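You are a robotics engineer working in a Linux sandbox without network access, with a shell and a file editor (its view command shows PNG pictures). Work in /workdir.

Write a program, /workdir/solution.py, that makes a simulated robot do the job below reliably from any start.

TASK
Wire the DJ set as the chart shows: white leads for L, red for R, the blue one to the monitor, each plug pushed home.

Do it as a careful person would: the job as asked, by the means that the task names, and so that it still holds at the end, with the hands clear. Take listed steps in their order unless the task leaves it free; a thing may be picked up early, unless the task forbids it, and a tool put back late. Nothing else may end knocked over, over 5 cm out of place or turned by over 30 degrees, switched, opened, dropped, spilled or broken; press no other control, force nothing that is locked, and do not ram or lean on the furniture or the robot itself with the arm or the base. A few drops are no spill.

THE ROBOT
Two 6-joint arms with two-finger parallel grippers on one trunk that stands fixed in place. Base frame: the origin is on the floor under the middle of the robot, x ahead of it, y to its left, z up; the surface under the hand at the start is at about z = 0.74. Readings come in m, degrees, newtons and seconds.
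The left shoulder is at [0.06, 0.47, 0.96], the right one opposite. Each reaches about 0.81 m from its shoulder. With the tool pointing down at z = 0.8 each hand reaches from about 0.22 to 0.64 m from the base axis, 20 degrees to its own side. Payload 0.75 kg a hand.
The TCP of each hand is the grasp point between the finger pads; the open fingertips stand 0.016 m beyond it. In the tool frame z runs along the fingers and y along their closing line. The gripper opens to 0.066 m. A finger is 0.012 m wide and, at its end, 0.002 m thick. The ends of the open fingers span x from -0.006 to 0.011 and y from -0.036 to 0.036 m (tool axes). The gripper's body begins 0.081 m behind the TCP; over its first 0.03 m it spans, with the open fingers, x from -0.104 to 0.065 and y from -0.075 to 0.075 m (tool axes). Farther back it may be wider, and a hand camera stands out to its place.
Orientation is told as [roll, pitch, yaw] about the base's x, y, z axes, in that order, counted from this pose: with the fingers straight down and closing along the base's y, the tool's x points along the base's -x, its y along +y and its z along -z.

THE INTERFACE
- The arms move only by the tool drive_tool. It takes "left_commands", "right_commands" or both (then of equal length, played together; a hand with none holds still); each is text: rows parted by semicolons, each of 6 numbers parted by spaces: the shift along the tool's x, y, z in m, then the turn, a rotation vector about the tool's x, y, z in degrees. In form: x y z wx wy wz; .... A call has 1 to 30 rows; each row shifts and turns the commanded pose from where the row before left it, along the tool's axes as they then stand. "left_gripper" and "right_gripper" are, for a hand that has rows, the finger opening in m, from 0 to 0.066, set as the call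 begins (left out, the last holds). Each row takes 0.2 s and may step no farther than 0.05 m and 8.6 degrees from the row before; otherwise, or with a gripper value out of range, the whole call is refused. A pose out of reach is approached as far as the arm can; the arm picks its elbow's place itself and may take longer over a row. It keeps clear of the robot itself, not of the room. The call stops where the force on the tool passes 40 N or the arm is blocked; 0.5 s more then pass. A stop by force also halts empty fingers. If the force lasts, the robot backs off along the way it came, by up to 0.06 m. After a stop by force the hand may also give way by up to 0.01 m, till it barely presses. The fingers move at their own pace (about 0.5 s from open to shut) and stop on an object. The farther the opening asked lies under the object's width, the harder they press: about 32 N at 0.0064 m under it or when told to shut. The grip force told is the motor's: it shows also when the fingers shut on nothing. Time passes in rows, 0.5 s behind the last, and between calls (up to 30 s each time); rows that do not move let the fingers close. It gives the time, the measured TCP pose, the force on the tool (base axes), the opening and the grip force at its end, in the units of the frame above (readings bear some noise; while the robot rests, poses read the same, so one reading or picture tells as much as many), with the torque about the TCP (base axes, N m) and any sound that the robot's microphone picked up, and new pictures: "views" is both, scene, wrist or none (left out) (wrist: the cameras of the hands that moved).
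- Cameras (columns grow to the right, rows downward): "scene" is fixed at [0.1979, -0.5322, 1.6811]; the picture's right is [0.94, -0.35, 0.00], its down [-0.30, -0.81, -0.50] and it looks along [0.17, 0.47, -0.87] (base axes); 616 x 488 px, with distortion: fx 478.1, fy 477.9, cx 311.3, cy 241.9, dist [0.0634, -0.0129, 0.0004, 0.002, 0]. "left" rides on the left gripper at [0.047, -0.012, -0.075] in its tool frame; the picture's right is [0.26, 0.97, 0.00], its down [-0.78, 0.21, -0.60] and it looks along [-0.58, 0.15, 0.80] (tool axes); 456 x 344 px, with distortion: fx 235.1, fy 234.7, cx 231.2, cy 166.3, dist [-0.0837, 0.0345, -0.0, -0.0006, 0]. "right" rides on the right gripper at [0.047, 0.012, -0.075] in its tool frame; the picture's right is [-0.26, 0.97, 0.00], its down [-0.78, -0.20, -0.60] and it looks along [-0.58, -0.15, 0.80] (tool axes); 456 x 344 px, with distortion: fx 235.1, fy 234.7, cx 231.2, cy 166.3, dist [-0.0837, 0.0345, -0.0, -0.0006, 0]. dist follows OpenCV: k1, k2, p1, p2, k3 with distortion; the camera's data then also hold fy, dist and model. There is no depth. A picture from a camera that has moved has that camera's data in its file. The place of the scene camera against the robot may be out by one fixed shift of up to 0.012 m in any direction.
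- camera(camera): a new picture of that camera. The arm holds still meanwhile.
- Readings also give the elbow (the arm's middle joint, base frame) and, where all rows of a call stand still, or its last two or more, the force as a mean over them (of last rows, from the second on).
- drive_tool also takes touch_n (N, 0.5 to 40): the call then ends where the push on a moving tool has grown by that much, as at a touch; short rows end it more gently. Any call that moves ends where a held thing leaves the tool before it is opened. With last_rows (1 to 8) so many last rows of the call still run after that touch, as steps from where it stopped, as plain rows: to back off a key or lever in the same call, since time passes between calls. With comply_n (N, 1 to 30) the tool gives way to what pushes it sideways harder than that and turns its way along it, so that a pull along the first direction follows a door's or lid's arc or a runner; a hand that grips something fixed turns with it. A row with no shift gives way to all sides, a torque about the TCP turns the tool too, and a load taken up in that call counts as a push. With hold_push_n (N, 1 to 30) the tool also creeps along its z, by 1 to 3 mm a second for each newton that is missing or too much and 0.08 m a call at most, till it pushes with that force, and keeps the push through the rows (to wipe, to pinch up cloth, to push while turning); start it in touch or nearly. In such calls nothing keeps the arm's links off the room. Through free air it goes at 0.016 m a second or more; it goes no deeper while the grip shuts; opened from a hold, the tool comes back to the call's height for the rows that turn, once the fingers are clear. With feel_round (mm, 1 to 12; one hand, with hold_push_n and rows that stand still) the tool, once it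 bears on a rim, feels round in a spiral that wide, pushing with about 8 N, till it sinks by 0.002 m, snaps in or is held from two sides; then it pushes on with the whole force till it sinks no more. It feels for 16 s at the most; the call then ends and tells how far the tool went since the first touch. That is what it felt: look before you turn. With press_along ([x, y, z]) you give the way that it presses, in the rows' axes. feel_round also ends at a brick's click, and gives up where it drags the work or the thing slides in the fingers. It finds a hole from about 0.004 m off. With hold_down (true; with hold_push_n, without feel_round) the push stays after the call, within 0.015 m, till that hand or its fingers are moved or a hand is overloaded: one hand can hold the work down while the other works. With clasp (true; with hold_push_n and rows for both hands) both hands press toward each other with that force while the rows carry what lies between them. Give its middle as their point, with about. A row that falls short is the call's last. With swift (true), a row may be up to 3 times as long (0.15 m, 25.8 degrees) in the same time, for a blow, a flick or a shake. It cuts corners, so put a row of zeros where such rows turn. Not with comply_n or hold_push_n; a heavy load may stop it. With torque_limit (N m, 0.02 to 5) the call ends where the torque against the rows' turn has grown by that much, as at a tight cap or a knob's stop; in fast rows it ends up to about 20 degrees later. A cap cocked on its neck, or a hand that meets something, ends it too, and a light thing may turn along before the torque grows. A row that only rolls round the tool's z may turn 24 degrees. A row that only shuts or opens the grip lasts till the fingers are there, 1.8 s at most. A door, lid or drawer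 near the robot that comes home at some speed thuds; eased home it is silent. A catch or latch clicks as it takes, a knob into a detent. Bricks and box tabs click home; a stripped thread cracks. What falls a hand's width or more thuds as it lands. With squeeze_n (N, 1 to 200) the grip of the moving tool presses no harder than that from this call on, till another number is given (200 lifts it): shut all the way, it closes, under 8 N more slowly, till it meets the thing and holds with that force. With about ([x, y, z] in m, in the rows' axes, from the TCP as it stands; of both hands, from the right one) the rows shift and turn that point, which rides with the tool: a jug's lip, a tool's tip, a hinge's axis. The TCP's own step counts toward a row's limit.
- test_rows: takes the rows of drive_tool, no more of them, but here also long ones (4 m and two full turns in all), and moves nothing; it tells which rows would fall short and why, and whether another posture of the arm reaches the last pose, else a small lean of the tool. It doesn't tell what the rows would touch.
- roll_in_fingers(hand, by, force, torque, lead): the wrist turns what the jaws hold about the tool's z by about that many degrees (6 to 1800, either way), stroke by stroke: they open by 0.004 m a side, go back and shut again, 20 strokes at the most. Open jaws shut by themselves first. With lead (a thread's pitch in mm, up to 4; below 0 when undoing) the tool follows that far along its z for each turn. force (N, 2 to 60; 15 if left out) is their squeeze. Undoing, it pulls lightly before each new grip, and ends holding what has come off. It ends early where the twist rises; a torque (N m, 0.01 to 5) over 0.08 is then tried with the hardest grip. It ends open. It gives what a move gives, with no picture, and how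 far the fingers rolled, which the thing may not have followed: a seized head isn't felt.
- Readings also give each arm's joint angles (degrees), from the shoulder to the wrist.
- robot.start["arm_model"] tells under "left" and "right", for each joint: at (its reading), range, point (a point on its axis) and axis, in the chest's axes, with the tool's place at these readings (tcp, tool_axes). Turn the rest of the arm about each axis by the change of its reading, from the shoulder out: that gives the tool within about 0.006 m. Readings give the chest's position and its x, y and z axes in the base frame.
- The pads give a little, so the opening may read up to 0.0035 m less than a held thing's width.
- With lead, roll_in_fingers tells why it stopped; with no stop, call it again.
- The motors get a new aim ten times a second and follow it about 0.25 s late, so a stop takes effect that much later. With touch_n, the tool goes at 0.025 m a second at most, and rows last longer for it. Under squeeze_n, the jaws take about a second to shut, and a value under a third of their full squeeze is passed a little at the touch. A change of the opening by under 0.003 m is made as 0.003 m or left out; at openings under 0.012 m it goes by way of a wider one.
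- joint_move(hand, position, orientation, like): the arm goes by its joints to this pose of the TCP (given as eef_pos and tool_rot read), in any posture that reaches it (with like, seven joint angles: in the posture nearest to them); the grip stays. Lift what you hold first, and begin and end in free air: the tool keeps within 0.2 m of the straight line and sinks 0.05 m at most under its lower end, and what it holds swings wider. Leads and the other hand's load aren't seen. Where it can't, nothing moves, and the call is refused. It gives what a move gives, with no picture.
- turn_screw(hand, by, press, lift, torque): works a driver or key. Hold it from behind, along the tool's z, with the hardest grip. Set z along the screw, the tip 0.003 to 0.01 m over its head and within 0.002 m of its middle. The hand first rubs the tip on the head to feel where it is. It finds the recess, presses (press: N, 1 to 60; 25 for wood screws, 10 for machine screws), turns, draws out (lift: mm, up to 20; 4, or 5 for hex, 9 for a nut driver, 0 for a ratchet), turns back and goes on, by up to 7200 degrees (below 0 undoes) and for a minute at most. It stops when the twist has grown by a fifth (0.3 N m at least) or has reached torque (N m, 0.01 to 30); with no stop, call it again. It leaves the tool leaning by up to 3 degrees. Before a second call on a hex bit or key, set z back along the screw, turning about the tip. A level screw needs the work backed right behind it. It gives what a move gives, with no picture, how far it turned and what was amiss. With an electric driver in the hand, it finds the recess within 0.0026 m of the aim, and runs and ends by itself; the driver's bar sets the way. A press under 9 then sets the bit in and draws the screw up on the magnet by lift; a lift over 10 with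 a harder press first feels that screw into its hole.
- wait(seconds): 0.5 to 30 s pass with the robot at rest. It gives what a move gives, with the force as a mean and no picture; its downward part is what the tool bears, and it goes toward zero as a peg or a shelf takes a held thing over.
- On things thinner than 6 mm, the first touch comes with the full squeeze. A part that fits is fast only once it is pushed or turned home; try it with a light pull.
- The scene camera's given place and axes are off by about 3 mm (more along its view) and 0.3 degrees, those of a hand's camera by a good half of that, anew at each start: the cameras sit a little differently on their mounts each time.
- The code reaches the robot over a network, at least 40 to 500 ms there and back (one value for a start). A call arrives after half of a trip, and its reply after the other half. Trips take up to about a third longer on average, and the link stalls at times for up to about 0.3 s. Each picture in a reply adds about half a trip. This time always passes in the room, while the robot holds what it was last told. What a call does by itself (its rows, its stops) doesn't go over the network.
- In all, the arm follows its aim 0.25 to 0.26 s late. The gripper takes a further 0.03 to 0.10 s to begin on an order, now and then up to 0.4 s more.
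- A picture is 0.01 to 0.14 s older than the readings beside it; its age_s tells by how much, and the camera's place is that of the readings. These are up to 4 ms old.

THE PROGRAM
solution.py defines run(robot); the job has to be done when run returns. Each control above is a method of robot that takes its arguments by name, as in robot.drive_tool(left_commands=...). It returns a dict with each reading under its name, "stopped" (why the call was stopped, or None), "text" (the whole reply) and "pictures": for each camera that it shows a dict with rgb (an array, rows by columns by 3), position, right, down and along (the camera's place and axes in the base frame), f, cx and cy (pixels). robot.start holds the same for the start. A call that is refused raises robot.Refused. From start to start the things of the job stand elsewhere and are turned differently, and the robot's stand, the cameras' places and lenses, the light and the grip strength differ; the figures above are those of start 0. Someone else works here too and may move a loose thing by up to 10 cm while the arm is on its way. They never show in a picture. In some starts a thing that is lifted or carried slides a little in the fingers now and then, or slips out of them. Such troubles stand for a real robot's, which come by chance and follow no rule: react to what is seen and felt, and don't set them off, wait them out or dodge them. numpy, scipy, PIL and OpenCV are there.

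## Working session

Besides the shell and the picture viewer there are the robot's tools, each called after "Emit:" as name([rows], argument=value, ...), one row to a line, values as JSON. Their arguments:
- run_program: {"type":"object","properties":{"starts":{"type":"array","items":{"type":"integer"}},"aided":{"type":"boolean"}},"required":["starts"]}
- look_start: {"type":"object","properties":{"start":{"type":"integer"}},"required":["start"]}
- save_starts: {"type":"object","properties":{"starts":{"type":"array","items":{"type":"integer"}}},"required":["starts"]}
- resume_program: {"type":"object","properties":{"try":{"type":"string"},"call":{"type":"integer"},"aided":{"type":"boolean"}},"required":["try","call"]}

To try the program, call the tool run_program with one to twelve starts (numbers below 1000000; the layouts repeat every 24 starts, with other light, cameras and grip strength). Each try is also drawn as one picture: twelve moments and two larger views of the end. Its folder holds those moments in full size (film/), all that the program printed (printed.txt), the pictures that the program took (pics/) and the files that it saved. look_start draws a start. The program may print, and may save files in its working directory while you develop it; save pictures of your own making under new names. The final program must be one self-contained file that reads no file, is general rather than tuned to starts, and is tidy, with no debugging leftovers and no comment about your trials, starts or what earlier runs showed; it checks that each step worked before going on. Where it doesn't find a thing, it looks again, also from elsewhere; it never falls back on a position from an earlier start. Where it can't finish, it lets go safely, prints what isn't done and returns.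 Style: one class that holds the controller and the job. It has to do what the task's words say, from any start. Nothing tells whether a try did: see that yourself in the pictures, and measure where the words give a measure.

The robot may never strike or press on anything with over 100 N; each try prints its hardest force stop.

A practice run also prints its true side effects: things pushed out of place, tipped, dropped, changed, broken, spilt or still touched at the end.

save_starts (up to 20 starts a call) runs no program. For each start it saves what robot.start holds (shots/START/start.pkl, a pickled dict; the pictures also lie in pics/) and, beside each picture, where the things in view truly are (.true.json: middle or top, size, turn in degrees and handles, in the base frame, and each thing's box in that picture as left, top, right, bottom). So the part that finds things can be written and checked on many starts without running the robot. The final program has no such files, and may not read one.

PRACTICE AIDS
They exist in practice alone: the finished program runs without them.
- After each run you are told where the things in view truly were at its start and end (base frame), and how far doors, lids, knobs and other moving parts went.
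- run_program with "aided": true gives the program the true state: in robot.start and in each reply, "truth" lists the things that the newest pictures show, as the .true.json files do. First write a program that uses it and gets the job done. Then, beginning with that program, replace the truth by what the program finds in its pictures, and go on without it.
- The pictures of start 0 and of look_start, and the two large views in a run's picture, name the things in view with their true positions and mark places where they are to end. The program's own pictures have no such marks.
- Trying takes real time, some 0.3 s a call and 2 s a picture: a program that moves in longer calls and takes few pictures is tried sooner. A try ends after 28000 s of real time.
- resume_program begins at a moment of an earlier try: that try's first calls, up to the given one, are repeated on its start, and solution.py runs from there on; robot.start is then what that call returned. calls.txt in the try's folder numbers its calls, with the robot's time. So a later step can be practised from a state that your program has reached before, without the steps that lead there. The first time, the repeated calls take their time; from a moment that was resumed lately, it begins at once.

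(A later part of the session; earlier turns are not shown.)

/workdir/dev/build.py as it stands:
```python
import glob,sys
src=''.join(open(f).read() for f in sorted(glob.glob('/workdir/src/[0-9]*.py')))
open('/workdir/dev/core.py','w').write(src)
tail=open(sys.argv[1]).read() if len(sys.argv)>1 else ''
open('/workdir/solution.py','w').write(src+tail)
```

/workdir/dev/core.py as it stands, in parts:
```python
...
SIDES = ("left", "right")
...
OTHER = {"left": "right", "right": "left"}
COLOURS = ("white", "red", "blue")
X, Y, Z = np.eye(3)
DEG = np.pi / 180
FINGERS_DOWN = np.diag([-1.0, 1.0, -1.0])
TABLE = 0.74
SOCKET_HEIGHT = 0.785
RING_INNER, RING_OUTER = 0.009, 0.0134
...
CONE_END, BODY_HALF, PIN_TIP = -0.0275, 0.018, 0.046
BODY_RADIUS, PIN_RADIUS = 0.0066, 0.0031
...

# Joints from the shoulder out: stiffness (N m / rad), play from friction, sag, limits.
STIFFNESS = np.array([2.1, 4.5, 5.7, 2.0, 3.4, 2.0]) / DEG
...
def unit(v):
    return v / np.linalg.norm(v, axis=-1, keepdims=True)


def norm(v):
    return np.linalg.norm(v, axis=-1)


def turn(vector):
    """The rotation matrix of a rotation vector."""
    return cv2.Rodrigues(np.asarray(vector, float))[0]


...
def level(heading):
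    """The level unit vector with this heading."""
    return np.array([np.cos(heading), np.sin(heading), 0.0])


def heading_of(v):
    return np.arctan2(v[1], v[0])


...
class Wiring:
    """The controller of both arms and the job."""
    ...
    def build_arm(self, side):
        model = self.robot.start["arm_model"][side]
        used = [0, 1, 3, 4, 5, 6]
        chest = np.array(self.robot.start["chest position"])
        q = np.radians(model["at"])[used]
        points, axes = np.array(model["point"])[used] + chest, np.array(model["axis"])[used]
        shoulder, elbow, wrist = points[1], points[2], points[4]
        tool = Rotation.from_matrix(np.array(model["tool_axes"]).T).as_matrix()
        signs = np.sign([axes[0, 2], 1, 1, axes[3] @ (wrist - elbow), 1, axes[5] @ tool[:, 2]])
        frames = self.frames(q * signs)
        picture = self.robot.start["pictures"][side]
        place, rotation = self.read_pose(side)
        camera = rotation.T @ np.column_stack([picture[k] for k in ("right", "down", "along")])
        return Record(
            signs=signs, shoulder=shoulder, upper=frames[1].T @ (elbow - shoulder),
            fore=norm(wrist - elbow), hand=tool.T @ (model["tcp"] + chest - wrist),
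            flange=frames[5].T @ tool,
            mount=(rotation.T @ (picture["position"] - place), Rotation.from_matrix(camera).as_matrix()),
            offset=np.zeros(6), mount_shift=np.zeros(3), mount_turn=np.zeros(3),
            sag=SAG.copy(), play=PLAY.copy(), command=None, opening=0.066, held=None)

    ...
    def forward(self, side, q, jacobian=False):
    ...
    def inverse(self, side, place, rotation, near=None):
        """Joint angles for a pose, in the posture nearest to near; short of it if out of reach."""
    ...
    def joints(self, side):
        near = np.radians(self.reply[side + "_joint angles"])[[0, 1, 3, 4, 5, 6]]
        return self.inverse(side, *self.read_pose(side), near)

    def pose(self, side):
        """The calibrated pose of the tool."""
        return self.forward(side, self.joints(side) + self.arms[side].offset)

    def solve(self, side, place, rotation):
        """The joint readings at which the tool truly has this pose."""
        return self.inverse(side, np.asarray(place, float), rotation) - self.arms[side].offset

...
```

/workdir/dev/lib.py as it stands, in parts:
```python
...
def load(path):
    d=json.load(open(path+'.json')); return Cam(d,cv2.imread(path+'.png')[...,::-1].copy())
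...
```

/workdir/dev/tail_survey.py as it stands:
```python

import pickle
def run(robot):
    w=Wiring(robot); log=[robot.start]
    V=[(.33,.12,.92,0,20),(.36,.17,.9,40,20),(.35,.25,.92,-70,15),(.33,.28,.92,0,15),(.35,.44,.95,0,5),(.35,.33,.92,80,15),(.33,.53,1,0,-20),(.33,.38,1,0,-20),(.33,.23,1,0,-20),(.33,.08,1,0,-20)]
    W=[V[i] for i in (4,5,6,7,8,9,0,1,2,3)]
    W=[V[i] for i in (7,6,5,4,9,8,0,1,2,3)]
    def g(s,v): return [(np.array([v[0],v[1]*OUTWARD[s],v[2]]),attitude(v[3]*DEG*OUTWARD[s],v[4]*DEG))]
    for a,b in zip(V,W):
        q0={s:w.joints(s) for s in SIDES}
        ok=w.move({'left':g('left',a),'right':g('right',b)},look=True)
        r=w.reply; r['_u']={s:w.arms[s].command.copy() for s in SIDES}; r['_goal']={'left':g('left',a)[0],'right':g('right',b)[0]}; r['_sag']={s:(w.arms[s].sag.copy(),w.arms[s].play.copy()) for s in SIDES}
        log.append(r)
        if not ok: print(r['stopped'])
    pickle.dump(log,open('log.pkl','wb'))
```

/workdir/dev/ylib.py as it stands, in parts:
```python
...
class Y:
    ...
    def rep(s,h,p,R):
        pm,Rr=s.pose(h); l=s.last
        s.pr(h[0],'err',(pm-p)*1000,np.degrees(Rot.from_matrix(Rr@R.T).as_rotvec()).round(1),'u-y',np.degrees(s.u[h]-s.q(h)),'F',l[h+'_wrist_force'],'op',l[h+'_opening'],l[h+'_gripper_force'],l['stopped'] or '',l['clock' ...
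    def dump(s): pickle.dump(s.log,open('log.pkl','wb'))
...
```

```bash
cd /workdir/dev; python3 - <<'E'
from core import *
import pickle
np.set_printoptions(suppress=True,linewidth=220,precision=2)
for s in (2,12,19):
    L=pickle.load(open(f'../runs/011_start{s}/log.pkl','rb')); w=Wiring(Record(start=L[0]))
    for h in SIDES[:1 if s!=2 else 2]:
        w.reply=L[0]; qp=w.joints(h)
        for r in L[1:]:
            w.reply=r; q=w.joints(h); J=w.forward(h,q,True); tau=-J.T@np.r_[r[h+'_wrist_force'],r[h+'_moment']]
            print(s,h[0],'err',((w.pose(h)[0]-r['_goal'][h][0])*1000).round(1),'dir',np.sign(q-qp).astype(int),'lag',(r['_u'][h]-q)/DEG,'tau',tau); qp=q
        print(r['_sag'][h][0]/DEG,r['_sag'][h][1]/DEG)
L=pickle.load(open(f'../runs/011_start19/log.pkl','rb'))
ims=[cv2.resize(np.ascontiguousarray(r['pictures'][h]['rgb'][::-1,::-1,::-1]),(380,287),interpolation=cv2.INTER_AREA) for h in SIDES for r in L[1:]]
cv2.imwrite('../v/a.png',np.vstack([np.hstack(ims[i:i+5]) for i in range(0,20,5)]))
E
```

```text
2 l err [0.5 0.1 7.4] dir [-1 -1  1 -1 -1  1] lag [-0.05  1.07  0.22 -0.44 -0.24  0.58] tau [-0.06  1.2   0.93  0.09 -0.01 -0.03]
2 l err [ 0.7 -0.8  5.4] dir [-1  1 -1 -1  1  1] lag [-0.05  1.04 -0.58 -0.49  0.2   0.44] tau [ 0.49  0.08 -1.46 -0.11 -0.92 -0.01]
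2 l err [-0.6 -1.2  3.4] dir [-1 -1  1  1 -1 -1] lag [ 0.07 -1.03  0.14 -0.63 -0.18  0.43] tau [-0.01 -0.27  1.69 -0.16  1.    0.  ]
2 l err [-0.4 -0.6  2.1] dir [ 1 -1  1 -1 -1  1] lag [ 0.18 -0.76  0.08 -0.72 -0.1   0.54] tau [-0.16 -0.45  1.23 -0.01  0.83 -0.03]
2 l err [-0.6 -1.4 -2.3] dir [-1 -1 -1  1  1 -1] lag [ 0.17  0.79 -0.81 -0.94  0.32  0.55] tau [-0.05 -0.3  -1.74  0.01 -0.82  0.02]
2 l err [ 1.5 -0.1 -0.2] dir [ 1  1 -1 -1  1  1] lag [ 0.37  0.93 -0.54 -0.85  0.35  0.86] tau [ 0.35 -0.45 -1.86 -0.16 -0.8  -0.01]
2 l err [-0.5  0.9 -3.4] dir [-1 -1 -1  1  1 -1] lag [ 0.49  0.47 -0.8  -0.8   0.41  0.77] tau [-0.2  -0.15 -1.46 -0.12 -0.55  0.01]
2 l err [0.1 0.9 0.7] dir [ 1  1 -1  1 -1  1] lag [ 0.43  0.97 -0.9  -0.43  0.15  0.57] tau [-0.18 -0.03 -1.61  0.01 -1.15  0.02]
2 l err [ 1.  -1.7  2.3] dir [ 1  1 -1  1  1  1] lag [ 0.15  0.66 -0.05 -0.23 -0.05  0.24] tau [-0.56  0.13 -0.98 -0.13 -0.66  0.01]
2 l err [-0.1 -1.   0.5] dir [ 1  1 -1  1  1  1] lag [ 0.06  0.77 -0.3   0.07  0.23  0.2 ] tau [-0.35 -0.04 -1.73  0.11 -1.54 -0.03]
[ 0.13 -0.16 -0.03 -0.34 -0.04  0.27] [0.05 0.91 0.31 0.29 0.23 0.06]
2 r err [-1.3  0.7  2.5] dir [-1 -1  1  1  1 -1] lag [ 0.12  0.57  0.2  -0.4   0.31  0.34] tau [-0.24  0.5   0.63 -0.22  0.21 -0.04]
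2 r err [ 0.5  0.5 -0.5] dir [-1 -1  1 -1  1 -1] lag [ 0.34  0.29 -0.74 -1.08  0.37  0.69] tau [-0.26  0.23 -1.05 -0.27 -0.67 -0.02]
2 r err [3.1 1.5 4. ] dir [ 1  1  1 -1 -1  1] lag [ 0.4   0.77 -0.4  -0.8  -0.07  0.79] tau [ 0.3  -0.27 -1.62 -0.05 -1.07  0.02]
2 r err [-0.3  2.7  2.8] dir [-1 -1  1  1 -1 -1] lag [ 0.22 -1.2   0.29 -1.07 -0.22  0.46] tau [-0.24  0.03  1.85 -0.13  1.01  0.  ]
2 r err [ 1.6 -0.7 -1.5] dir [ 1  1 -1  1  1  1] lag [ 0.25  0.6  -0.57  0.13  0.36  0.15] tau [-0.59 -0.99 -2.45  0.1  -1.65  0.02]
2 r err [ 0.6 -0.1 -0.1] dir [-1 -1  1 -1 -1 -1] lag [-0.01 -1.52  0.53 -0.34 -0.28 -0.28] tau [ 0.32 -0.04  1.62 -0.08  0.98 -0.02]
2 r err [ 0.4 -0.2  0.9] dir [ 1  1  1 -1 -1  1] lag [ 0.19  0.58  0.71 -0.3  -0.67  0.51] tau [ 0.49  0.73  0.33  0.2  -0.22 -0.  ]
2 r err [0.8 1.6 2.2] dir [-1  1 -1 -1  1  1] lag [-0.1   0.57 -0.04 -0.18 -0.07  0.37] tau [ 0.41 -0.59 -2.38 -0.29 -1.28 -0.  ]
2 r err [-1.1  0.5  0.5] dir [-1 -1  1  1 -1 -1] lag [-0.12 -1.24  0.49 -0.3  -0.42 -0.2 ] tau [ 0.41 -0.21  1.74  0.07  0.99  0.02]
2 r err [0.5 0.3 1.4] dir [ 1 -1  1 -1 -1  1] lag [ 0.24 -0.95  0.38 -0.43 -0.02  0.41] tau [-0.2  -0.22  1.67  0.04  1.05  0.  ]
[ 0.07 -0.15  0.06 -0.3  -0.2   0.13] [0.14 0.91 0.38 0.11 0.28 0.26]
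12 l err [-0.3 -0.6  7.7] dir [ 1  1  1 -1 -1  1] lag [-0.17  1.    0.41 -0.53 -0.49  0.36] tau [ 0.1   1.41  1.41  0.21  0.24 -0.03]
12 l err [ 1.4 -0.5  3.2] dir [-1  1 -1 -1  1  1] lag [-0.12  0.72 -0.55 -0.32  0.27  0.28] tau [ 0.15 -0.08 -1.93 -0.38 -1.17 -0.02]
12 l err [-0.5 -1.8  3. ] dir [-1 -1  1  1 -1 -1] lag [-0.15 -1.05  0.05 -0.5   0.2  -0.11] tau [ 0.03  0.08  1.7  -0.13  0.86 -0.01]
12 l err [-0.4  0.3  3.3] dir [ 1 -1  1 -1  1  1] lag [ 0.32 -0.77  0.29 -0.94  0.05  0.71] tau [ 0.15  0.17  1.74  0.18  0.91 -0.01]
12 l err [ 0.9  0.1 -2.4] dir [-1 -1 -1  1  1 -1] lag [ 0.39  0.47 -0.66 -1.02  0.42  0.85] tau [-0.21 -0.5  -1.89 -0.05 -0.8   0.02]
12 l err [ 1.1 -0.7 -0.4] dir [ 1  1 -1 -1  1  1] lag [ 0.37  0.71 -0.44 -0.88  0.36  0.86] tau [ 0.5  -0.32 -1.71  0.02 -0.79  0.02]
12 l err [-0.6  0.6 -4.5] dir [-1 -1 -1  1  1 -1] lag [ 0.45  0.11 -0.79 -0.76  0.47  0.78] tau [ 0.07 -0.62 -2.01  0.06 -0.62 -0.05]
12 l err [-0.8  2.3  0.7] dir [ 1  1 -1  1  1  1] lag [ 0.67  0.68 -0.91 -0.44  0.35  1.14] tau [ 0.33 -0.36 -1.73  0.4  -0.74  0.03]
12 l err [0.1 0.2 0.5] dir [ 1  1 -1  1  1  1] lag [ 0.42  0.79 -0.93 -0.1   0.63  1.01] tau [-0.19 -0.37 -1.61  0.15 -0.76 -0.02]
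12 l err [ 0.1 -0.4  1.5] dir [ 1  1 -1  1  1  1] lag [ 0.38  0.39 -0.03 -0.1  -0.15  0.56] tau [-0.67 -0.56 -2.04  0.06 -1.58  0.  ]
[ 0.38 -0.32 -0.07 -0.42 -0.01  0.64] [0.05 0.82 0.41 0.28 0.16 0.06]
19 l err [ 1.1 -1.   5.5] dir [ 1  1  1 -1 -1  1] lag [ 0.14  0.5   0.63 -0.09 -0.52  0.1 ] tau [-0.03  1.03  0.71  0.08 -0.03 -0.  ]
19 l err [ 1.5 -1.6  4.1] dir [-1  1 -1 -1  1  1] lag [-0.16  0.7  -0.34 -0.1   0.3   0.45] tau [ 0.16 -0.3  -1.59 -0.26 -0.86  0.01]
19 l err [ 0.2 -1.   1.9] dir [-1 -1  1  1 -1 -1] lag [-0.03 -1.5   0.63 -0.26 -0.37 -0.01] tau [-0.13 -0.44  1.36 -0.14  0.91  0.01]
19 l err [ 0.6 -0.2  2. ] dir [ 1 -1  1 -1 -1  1] lag [ 0.35 -1.1   0.47 -0.47  0.01  0.52] tau [ 0.07 -0.17  1.38  0.15  1.03  0.01]
19 l err [-0.4 -1.5 -1.1] dir [-1 -1 -1  1  1 -1] lag [ 0.04  0.61 -0.51 -0.7   0.42  0.34] tau [ 0.09 -0.06 -1.15  0.08 -0.62  0.  ]
19 l err [ 0.8 -0.4  0.5] dir [ 1  1 -1 -1  1  1] lag [ 0.32  0.76 -0.33 -0.61  0.4   0.6 ] tau [ 0.25 -0.15 -1.54 -0.14 -0.76 -0.02]
19 l err [ 0.1  0.3 -3. ] dir [-1 -1 -1  1  1 -1] lag [ 0.32  0.23 -0.44 -0.79  0.45  0.36] tau [-0.05 -0.48 -1.45 -0.05 -0.42 -0.02]
19 l err [0.2 1.5 1.3] dir [ 1  1 -1  1 -1  1] lag [ 0.57  0.73 -0.47 -0.4  -0.04  0.96] tau [-0.01 -0.28 -1.7   0.13 -1.04  0.01]
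19 l err [ 1.  -0.4  1.6] dir [ 1  1 -1  1  1  1] lag [ 0.26  0.43  0.2   0.08 -0.04  0.21] tau [-0.03 -0.21 -1.35  0.21 -0.65  0.02]
19 l err [-0.2  0.5 -1.1] dir [ 1  1 -1  1  1  1] lag [ 0.31  0.49 -0.26  0.05  0.16  0.22] tau [-0.51 -0.85 -1.94  0.14 -1.27 -0.  ]
[ 0.25 -0.44  0.23 -0.26 -0.05  0.23] [0.06 0.94 0.42 0.27 0.19 0.06]
```

View /workdir/v/a.png

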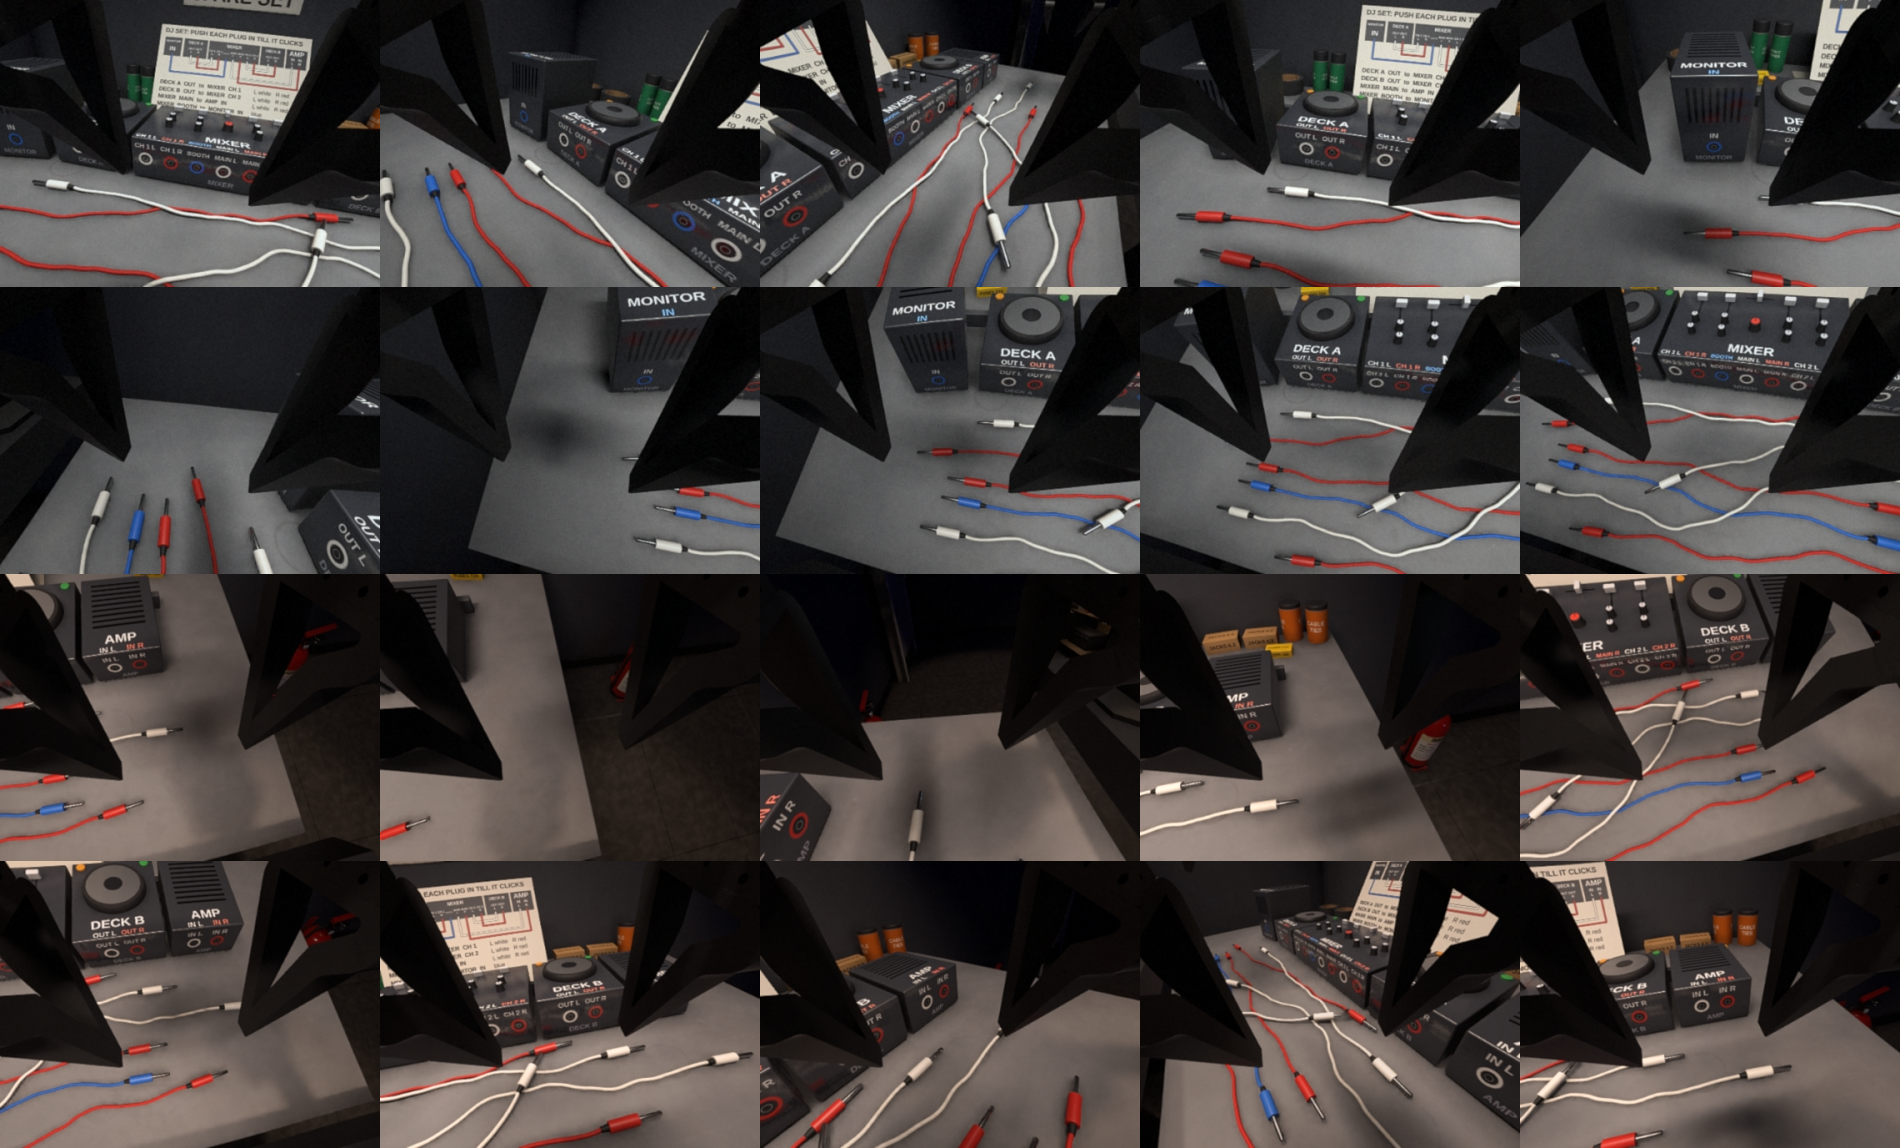

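```bash
cd /workdir/src; python3 - <<'E'
s=open('00_head.py').read()
s=s.replace('''COLOURS = ("white", "red", "blue")
''','''COLOURS = ("white", "red", "blue")
BRIGHT, SEEN = 3, 4  # Picture layers after those of the three colours.
''')
s=s.replace('''# Joints from the shoulder out''','''# Corners of the finger at positive y, from its pad's plane, in tool axes.
FINGER = np.array([[10, -1, 17], [10, 3, 17], [-2, -1, 17], [-2, 3, 17], [21, -1, -36], [21, 22, -34],
                   [27, -1, -55], [27, 24, -55], [-32, -1, -55], [-32, 24, -55],
                   [18, -1, -70], [18, 24, -70], [-36, -1, -78], [-36, 24, -78]]) / 1000

# Joints from the shoulder out''')
open('00_head.py','w').write(s)
E
cat > 20_vision.py <<'E'
    # ---- Pictures ----

    def view(self, side):
        """The newest picture of a hand camera, as layers: three colours, brightness, visibility."""
        arm, picture = self.arms[side], self.reply["pictures"][side]
        axes = Rotation.from_matrix(np.column_stack([picture[k] for k in ("right", "down", "along")]))
        rotation = axes.as_matrix() @ arm.mount[1].T
        q = self.inverse(side, picture["position"] - rotation @ arm.mount[0], rotation, self.joints(side))
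        view = Record(side=side, q=q, dist=picture["dist"], focal=np.array([picture["f"], picture["fy"]]),
                      middle=np.array([picture["cx"], picture["cy"]]))
        self.place_camera(view)
        rgb = picture["rgb"].astype(np.float32)
        seen = np.ones(rgb.shape[:2], np.uint8)
        place, rotation = view.tool
        for sense in (1, -1):
            corners = (FINGER + Y * self.reply[side + "_opening"] / 2) * [1, sense, 1]
            hull = cv2.convexHull(self.project(view, place + corners @ rotation.T).astype(np.int32))
            cv2.fillConvexPoly(seen, hull, 0)
        lit = rgb[::4, ::4][(seen[::4, ::4] > 0)]
        lit = lit[lit[:, 1] >= np.median(lit[:, 1])] + 1
        red, green, blue = cv2.split(rgb / np.median(lit / lit[:, 1:2], axis=0))
        view.layers = np.dstack([np.minimum(np.minimum(red, green), blue), red - np.maximum(green, blue),
                                 blue - red, np.maximum(np.maximum(red, green), blue), seen])
        return view

    def place_camera(self, view):
        arm = self.arms[view.side]
        place, rotation = view.tool = self.forward(view.side, view.q + arm.offset)
        view.place = place + rotation @ (arm.mount[0] + arm.mount_shift)
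        view.axes = rotation @ turn(arm.mount_turn) @ arm.mount[1]

    @staticmethod
    def project(view, points):
        local = (points - view.place).astype(np.float32) @ view.axes.astype(np.float32)
        depth = np.maximum(local[..., 2], 1e-3)
        x, y = np.clip(local[..., 0] / depth, -4, 4), np.clip(local[..., 1] / depth, -4, 4)
        k1, k2, p1, p2 = view.dist[:4]
        square = np.minimum(x * x + y * y, 2.5)
        gain = 1 + square * (k1 + square * k2) + 2 * (p1 * y + p2 * x)
        return np.stack([(x * gain + p2 * square) * view.focal[0] + view.middle[0],
                         (y * gain + p1 * square) * view.focal[1] + view.middle[1]], -1).astype(np.float32)

    def sample(self, view, points):
        """The layers where these points appear; all zero outside the picture."""
        pixels = self.project(view, points).reshape(-1, 2)
        count = len(pixels)
        pixels = np.pad(pixels, ((0, 256 - count % 256), (0, 0))).reshape(-1, 256, 2)
        values = cv2.remap(view.layers, pixels, None, cv2.INTER_LINEAR).reshape(-1, 5)
        return values[:count].reshape(points.shape[:-1] + (5,))

    def fit_edges(self, views, outline, start, prior, spans):
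        """Fit a model's outline to the edges in pictures; its parameters and the share of edges met.

        outline(parameters, eye) gives points, their tangents, the directions in which their layer
        falls, their layers and whether the fall may also be a rise.  prior gives scaled residuals.
        """
        x, steps = np.array(start, float), np.linspace(-1, 1, 25)
        for span in spans:
            planes, weights, visible = [], [], []
            for view in views:
                points, tangents, falls, layers, either = outline(x, view.place)
                across = unit(np.cross(tangents, points - view.place))
                across *= np.sign(np.sum(across * falls, axis=1))[:, None]
                pixel = norm(points - view.place) / view.focal[0]
                reach = np.maximum(span, 2.5 * pixel)
                probes = points[:, None] + (across * reach[:, None])[:, None] * steps[:, None]
                gap = (across * 0.8 * pixel[:, None])[:, None]
                inner, outer = self.sample(view, probes - gap), self.sample(view, probes + gap)
                index = np.arange(len(points))
                fall = (inner - outer)[index, :, layers]
                fall = np.where(either[:, None], np.abs(fall), fall)
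                fall /= (inner + outer)[:, :, BRIGHT].mean(axis=1, keepdims=True) / 2 + 15
                clear = np.minimum(inner, outer)[..., SEEN] > 0.99
                fall *= clear
                best = np.clip(np.argmax(fall * (1 - 0.5 * steps**2), axis=1), 1, len(steps) - 2)
                around = np.abs(steps - steps[best, None]) * reach[:, None] < 1.3 * pixel[:, None]
                peak = np.maximum(fall - 0.6 * fall[index, best, None], 0) * around + 1e-9 * around
                found = points + across * (reach * (peak @ steps) / peak.sum(axis=1))[:, None]
                planes.append(unit(np.cross(tangents, found - view.place)))
                visible.append(clear[:, len(steps) // 2])
                weights.append(np.clip((fall[index, best] - 0.03) / 0.15, 0, 1) * visible[-1])
            weights, visible = np.concatenate(weights), np.concatenate(visible)

            def misses(p):
                return np.concatenate([np.sum(plane * unit(outline(p, view.place)[0] - view.place), axis=1)
                                       * view.focal[0] for view, plane in zip(views, planes)])

            miss, bias = misses(x), prior(x)
            nudges = np.eye(len(x)) * 1e-5
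            slope = np.array([misses(x + n) - miss for n in nudges]).T / 1e-5
            pull = np.array([prior(x + n) - bias for n in nudges]).T / 1e-5
            change = np.zeros(len(x))
            for scale in (4.0, 2.0, 1.0, 0.7, 0.7):
                trust = weights / (1 + ((miss + slope @ change) / scale)**2)**2
                change = -np.linalg.solve((slope.T * trust) @ slope + pull.T @ pull,
                                          (slope.T * trust) @ miss + pull.T @ bias)
            x += change
        met = (np.abs(miss + slope @ change) < 1.0) & (weights > 0.3)
        return x, met.sum() / max(visible.sum(), 0.5 * len(visible))

    # ---- Sockets in pictures ----

    def ring_contrast(self, view, centres, heading=0.0):
        """For each colour, how clearly a socket's ring stands round each of these centres."""
        angles = np.arange(12) * 30 * DEG
        spokes = np.outer(np.cos(angles), level(heading + np.pi / 2)) + np.outer(np.sin(angles), Z)
        inner, ring, outer = (self.sample(view, centres[:, None] + spokes * r) for r in (0.0066, 0.0112, 0.016))
        contrast = (ring - np.maximum(inner, outer))[..., :3] / (ring[..., BRIGHT, None] + 15)
        seen = ring[..., SEEN] > 0.99
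        contrast = np.sort(np.where(seen[..., None], contrast, 0.1), axis=1)
        return contrast[:, :8].mean(axis=1) * (seen.sum(axis=1) >= 7)[:, None]

    def fit_ring(self, views, colour, centre, heading, spread=(0.05, 10 * DEG)):
        """The centre and heading of a socket's ring and the share of its edges that were met."""
        angles = np.tile(np.arange(32) * np.pi / 16, 2)
        radii, senses = np.repeat([RING_INNER, RING_OUTER], 32), np.repeat([-1, 1], 32)

        def outline(p, _):
            across = level(p[3] + np.pi / 2)
            spokes = np.outer(np.cos(angles), across) + np.outer(np.sin(angles), Z)
            return (p[:3] + spokes * radii[:, None], np.cross(level(p[3]), spokes), spokes * senses[:, None],
                    np.full(64, COLOURS.index(colour)), np.zeros(64, bool))

        start, scale = np.r_[centre, heading], np.repeat(spread, (3, 1))
        x, share = self.fit_edges(views, outline, start, lambda p: (p - start) / scale, (0.003, 0.002, 0.001))
        return Record(colour=colour, centre=x[:3], heading=x[3], share=share)

    def find_rings(self, view):
        """All socket rings that a picture shows."""
        grid = np.stack(np.meshgrid(np.arange(0.38, 0.70, 0.003), view.place[1] + np.arange(-0.3, 0.3, 0.002),
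                                    [SOCKET_HEIGHT]), -1).reshape(-1, 3)
        grid = grid[(norm(grid - view.place) < 0.42) & (unit(grid - view.place)[:, 0] > 0.4)]
        top, hole = self.sample(view, grid + Z * 0.0112), self.sample(view, grid + Z * 0.0066)
        grid = grid[(top - hole)[:, :3].max(axis=1) > 0.1 * (top[:, BRIGHT] + 15)]
        contrast, rings = self.ring_contrast(view, grid), []
        while len(grid) and contrast.max() > 0.1:
            best, colour = np.unravel_index(contrast.argmax(), contrast.shape)
            ring = self.fit_ring([view], COLOURS[colour], grid[best], 0.0)
            if ring.share > 0.6 and abs(ring.centre[2] - SOCKET_HEIGHT) < 0.05:
                rings.append(ring)
            contrast[norm(grid - grid[best]) < 0.022] = 0
        return rings

    # ---- Plugs in pictures ----

    @staticmethod
    def plug_outline(centre, axis, eye, colour):
        """The outline of a plug for fit_edges."""
        side = unit(np.cross(axis, eye - centre))
        top = np.cross(side, axis)
        behind = np.sign((centre - eye) @ axis)
        tint, parts = COLOURS.index(colour), []
        body, cone, pin = np.linspace(-0.015, 0.015, 11), np.array([-0.026, -0.024, -0.022]), np.linspace(0.026, 0.041, 5)
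        for sense in (side, -side):
            for along, radius, fall, layer, either in (
                    (body, BODY_RADIUS, sense, tint, False),
                    (cone, 0.0028 + 0.16 * (cone - CONE_END), -sense, BRIGHT, False),
                    (pin, PIN_RADIUS, sense, BRIGHT, True)):
                parts.append((np.outer(along, axis) + np.outer(radius, sense), axis, fall, layer, either))
        neck = 0.0043 if (centre - axis * BODY_HALF - eye) @ axis > 0 else BODY_RADIUS - 0.0003
        for along, radius, degrees, fall, layer, either in (
                (BODY_HALF - 0.0003, behind * (BODY_RADIUS - 0.0003), (-40, -20, 0, 20, 40), axis, tint, False),
                (-BODY_HALF, neck, (-30, -15, 0, 15, 30), -axis, BRIGHT, False),
                (CONE_END, 0.0026, (-25, 0, 25), axis, BRIGHT, False)):
            angles = np.array(degrees) * DEG
            spokes = np.outer(np.cos(angles), top) + np.outer(np.sin(angles), side)
            tangents = side + np.outer(np.tan(angles), -top) * (np.sign(radius) * 0.8)
            parts.append((along * axis + radius * spokes, tangents, fall, layer, either))
        ball = (PIN_TIP - PIN_RADIUS) * axis
        ahead = unit(np.cross(eye - centre - ball, side))
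        angles = np.array([-40, -20, 0, 20, 40]) * DEG
        spokes = np.outer(np.cos(angles), ahead) + np.outer(np.sin(angles), side)
        parts.append((ball + PIN_RADIUS * spokes, np.cross(spokes, eye - centre - ball), spokes, BRIGHT, True))
        points, tangents, falls = (np.vstack([np.broadcast_to(part[k], part[0].shape) for part in parts])
                                   for k in range(3))
        counts = [len(part[0]) for part in parts]
        return (centre + points, tangents, falls, *(np.repeat([part[k] for part in parts], counts) for k in (3, 4)))

    def plug_likeness(self, view, colour, centres, axes):
        """How much the picture looks like a plug of this colour at each of these poses."""
        side = unit(np.cross(axes, view.place - centres))
        top = np.cross(side, axes)
        spots = np.array([(t, s, 0) for t in (-13, -7, 0, 7, 14) for s in (-4.4, 4.4)]
                         + [(t, s, 0) for t in (-13, -4, 4, 13) for s in (-9.3, 9.3)]
                         + [(-22, 0, 3), (-25, 0, 3), (24, 0, 0), (31, 0, 0), (38, 0, 0)]
                         + [(-32, s, 2) for s in (-1.5, 0, 1.5)]) / 1000
        values = self.sample(view, centres[:, None] + spots @ np.stack([axes, side, top], axis=1))
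        tint, bright, seen = values[..., COLOURS.index(colour)], values[..., BRIGHT], values[..., SEEN] > 0.99
        body = np.sort(tint[:, :10], axis=1)[:, 1:8].mean(axis=1)
        flank = np.sort(tint[:, 10:18], axis=1)[:, 2:7].mean(axis=1)
        glow = bright[:, :10].mean(axis=1) + 15
        pin = np.median(tint[:, 20:23], axis=1)
        stands_out = np.minimum(body - flank, body - pin) / glow
        dark_cone = 1 - (bright[:, 18:20].mean(axis=1) + 15) / glow
        cord = (tint[:, 23:].max(axis=1) - np.maximum(pin, tint[:, 18:20].mean(axis=1))) / glow * seen[:, 24]
        likeness = np.minimum(stands_out, 0.35) + 0.3 * stands_out + 0.6 * dark_cone + 0.4 * np.clip(cord, -0.3, 0.5)
        return likeness * (stands_out > 0.08) * seen[:, :10].all(axis=1) * seen[:, 18:21].all(axis=1)

    def fit_plug(self, views, colour, centre, axis, spread=(0.02, 0.02, 0.003, 20 * DEG, 4 * DEG)):
        """The pose of a plug near the given one and the share of its edges that were met."""
        def direction(p):
            return level(p[3]) * np.cos(p[4]) + Z * np.sin(p[4])

        start = np.r_[centre, heading_of(axis), np.arcsin(axis[2])]
        x, share = self.fit_edges(views, lambda p, eye: self.plug_outline(p[:3], direction(p), eye, colour),
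                                  start, lambda p: (p - start) / spread, (0.004, 0.002, 0.001))
        return Record(colour=colour, centre=x[:3], axis=direction(x), share=share)

    def find_plugs(self, view, colours=COLOURS, middle=None, extent=0.3):
        """All plugs that a picture shows lying on the table, up to extent from middle."""
        middle, cell = view.place if middle is None else middle, 0.0015
        xs, ys = (middle[k] + np.arange(-extent, extent, cell) for k in (0, 1))
        grid = np.stack(np.meshgrid(xs[(xs > 0.1) & (xs < 0.68)], ys, [TABLE + BODY_RADIUS], indexing="ij"), -1)[:, :, 0]
        flat = self.sample(view, grid)
        usable = (flat[..., SEEN] > 0.99) & (unit(view.place - grid)[..., 2] > 0.5)
        ground = cv2.morphologyEx(cv2.GaussianBlur(flat[..., 0], (0, 0), 1.0), cv2.MORPH_OPEN, np.ones((17, 17)))
        flat[..., 0] -= ground
        headings, shifts = (g.ravel() for g in np.meshgrid(np.arange(0, 360, 10) * DEG, np.arange(-6, 7) * 0.0025))
        axes, plugs = np.column_stack([np.cos(headings), np.sin(headings), 0 * headings]), []
        for colour in colours:
            tint = flat[..., COLOURS.index(colour)] / (flat[..., BRIGHT] + 15) * usable
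            thick = cv2.GaussianBlur(cv2.erode(tint, cv2.getStructuringElement(cv2.MORPH_ELLIPSE, (7, 7))), (0, 0), 1.2)
            for _ in range(30):
                cell_at = np.unravel_index(thick.argmax(), thick.shape)
                if thick[cell_at] < (0.08 if colour == "white" else 0.18):
                    break
                spot = grid[cell_at]
                thick[norm(grid - spot) < 0.009] = 0
                centres = spot + axes * shifts[:, None]
                likeness = self.plug_likeness(view, colour, centres, axes)
                best = likeness.argmax()
                if likeness[best] < 0.45:
                    continue
                plug = self.fit_plug([view], colour, centres[best], axes[best])
                plug.likeness = self.plug_likeness(view, colour, plug.centre[None], plug.axis[None])[0]
                if plug.share > 0.45 and plug.likeness > 0.45 and not any(
                        norm(plug.centre - p.centre) < 0.01 for p in plugs):
                    plugs.append(plug)
                    offset = grid - plug.centre
                    thick[(np.abs(offset @ plug.axis) < 0.022) & (norm(np.cross(offset, plug.axis)) < 0.007)] = 0
        return plugs

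E
cat > /workdir/dev/dbg.py <<'E'
from core import *
import pickle,time
np.set_printoptions(suppress=True,linewidth=220,precision=2)
BGR=dict(white=(0,255,255),red=(0,255,0),blue=(255,0,255))
def canvas(view,rgb,k=2,gamma=.7):
    im=cv2.resize(np.ascontiguousarray(rgb[...,::-1]),None,fx=k,fy=k,interpolation=cv2.INTER_CUBIC)
    im=(255*(im/255)**gamma).astype(np.uint8)
    cs,_=cv2.findContours(cv2.resize((view.layers[...,SEEN]>.5).astype(np.uint8),None,fx=k,fy=k),cv2.RETR_LIST,cv2.CHAIN_APPROX_SIMPLE)
    cv2.drawContours(im,cs,-1,(255,128,0),1); return im
def dots(im,view,P,col,k=2,r=0):
    for u in Wiring.project(view,np.atleast_2d(P)): cv2.circle(im,(int(round((u[0]+.5)*k-.5)),int(round((u[1]+.5)*k-.5))),r,col,-1)
def dplug(im,view,p,k=2,r=1): dots(im,view,Wiring.plug_outline(p.centre,p.axis,view.place,p.colour)[0],BGR[p.colour],k,r)
def dring(im,view,g,k=2,r=1):
    a=np.arange(16)*np.pi/8; dots(im,view,g.centre+RING_OUTER*(np.outer(np.cos(a),level(g.heading+np.pi/2))+np.outer(np.sin(a),Z)),BGR[g.colour],k,r)
def sheet(ims,f,cols,flip=True):
    ims=[np.ascontiguousarray(i[::-1,::-1]) if flip else i for i in ims]
    while len(ims)%cols: ims.append(ims[0]*0)
    cv2.imwrite('/workdir/v/'+f,np.vstack([np.hstack(ims[i:i+cols]) for i in range(0,len(ims),cols)]))
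def true_plugs(log):
    T={}
    for r in log:
        th=r.get('truth',[]); ends=[np.array(k) for t in th if t['name'].endswith('lead') for k in t['corners']]
        for t in th:
            if 'plug' in t['name']:
                c=np.array(t['centre']); e=min(ends,key=lambda k:abs(norm(k-c)-.036)) if ends else None
                if e is not None and abs(norm(e-c)-.036)<.003: T[tuple(c)]=Record(colour=t['name'].split()[0],centre=c-.0095*unit(c-e),axis=unit(c-e))
    return list(T.values())
E
cat > /workdir/dev/t6.py <<'E'
from dbg import *
import sys
L=pickle.load(open(f'../runs/011_start{sys.argv[1]}/log.pkl','rb')); w=Wiring(Record(start=L[0])); ims=[]
for h,i in [('left',1),('left',3),('left',5),('left',9),('right',5),('right',7)]:
    r=w.reply=L[i]; t0=time.time(); v=w.view(h); t1=time.time(); R=w.find_rings(v); t2=time.time(); P=w.find_plugs(v); t3=time.time()
    print(h,i,'%.2f %.2f %.2f'%(t1-t0,t2-t1,t3-t2),' '.join(f'{g.colour[0]}{g.share:.2f}/z{g.centre[2]:.3f}/{g.heading/DEG:.0f}' for g in R),'|',' '.join(f'{p.colour[0]}{p.share:.2f}/{p.likeness:.2f}' for p in P))
    im=canvas(v,r['pictures'][h]['rgb'],1.4)
    for g in R: dring(im,v,g,1.4,1)
    for p in P: dplug(im,v,p,1.4,0)
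    ims.append(im)
sheet(ims,'a.png',3)
E
cd /workdir/dev; python3 build.py tail_survey.py; python3 t6.py 19
```

```text
left 1 0.01 0.03 0.44 w1.00/z0.765/3 w1.00/z0.762/3 b1.00/z0.766/3 r1.00/z0.766/2 | w0.95/1.09 w0.68/1.04 w0.55/0.82 r0.80/1.05
left 3 0.01 0.02 0.30 w1.00/z0.773/2 r1.00/z0.765/3 w1.00/z0.782/3 b0.94/z0.772/2 | w0.46/0.59 w0.54/0.59 w0.50/0.48
left 5 0.00 0.01 0.21  | r0.88/1.06 r0.78/1.10
left 9 0.00 0.02 0.32 w1.00/z0.763/3 w1.00/z0.771/2 r0.84/z0.773/-0 | w0.59/0.95 w1.00/1.11 w0.96/1.08 w0.54/0.79 r0.91/1.09 b1.00/1.07
right 5 0.00 0.01 0.47 w1.00/z0.766/-2 w1.00/z0.766/-2 | w0.92/1.09 w0.95/1.12 w0.46/0.80 w0.96/1.10 w0.46/0.87 w0.66/0.84 r1.00/1.10 r0.93/1.02 r0.92/1.07 r0.48/0.68 b1.00/1.09
right 7 0.00 0.02 0.39 w1.00/z0.770/-3 r0.86/z0.775/-3 r0.98/z0.773/-2 | w0.86/1.09 w0.86/1.09 w0.80/1.04 w0.46/0.61 w0.46/0.71 r0.96/1.11 r0.80/1.04
```

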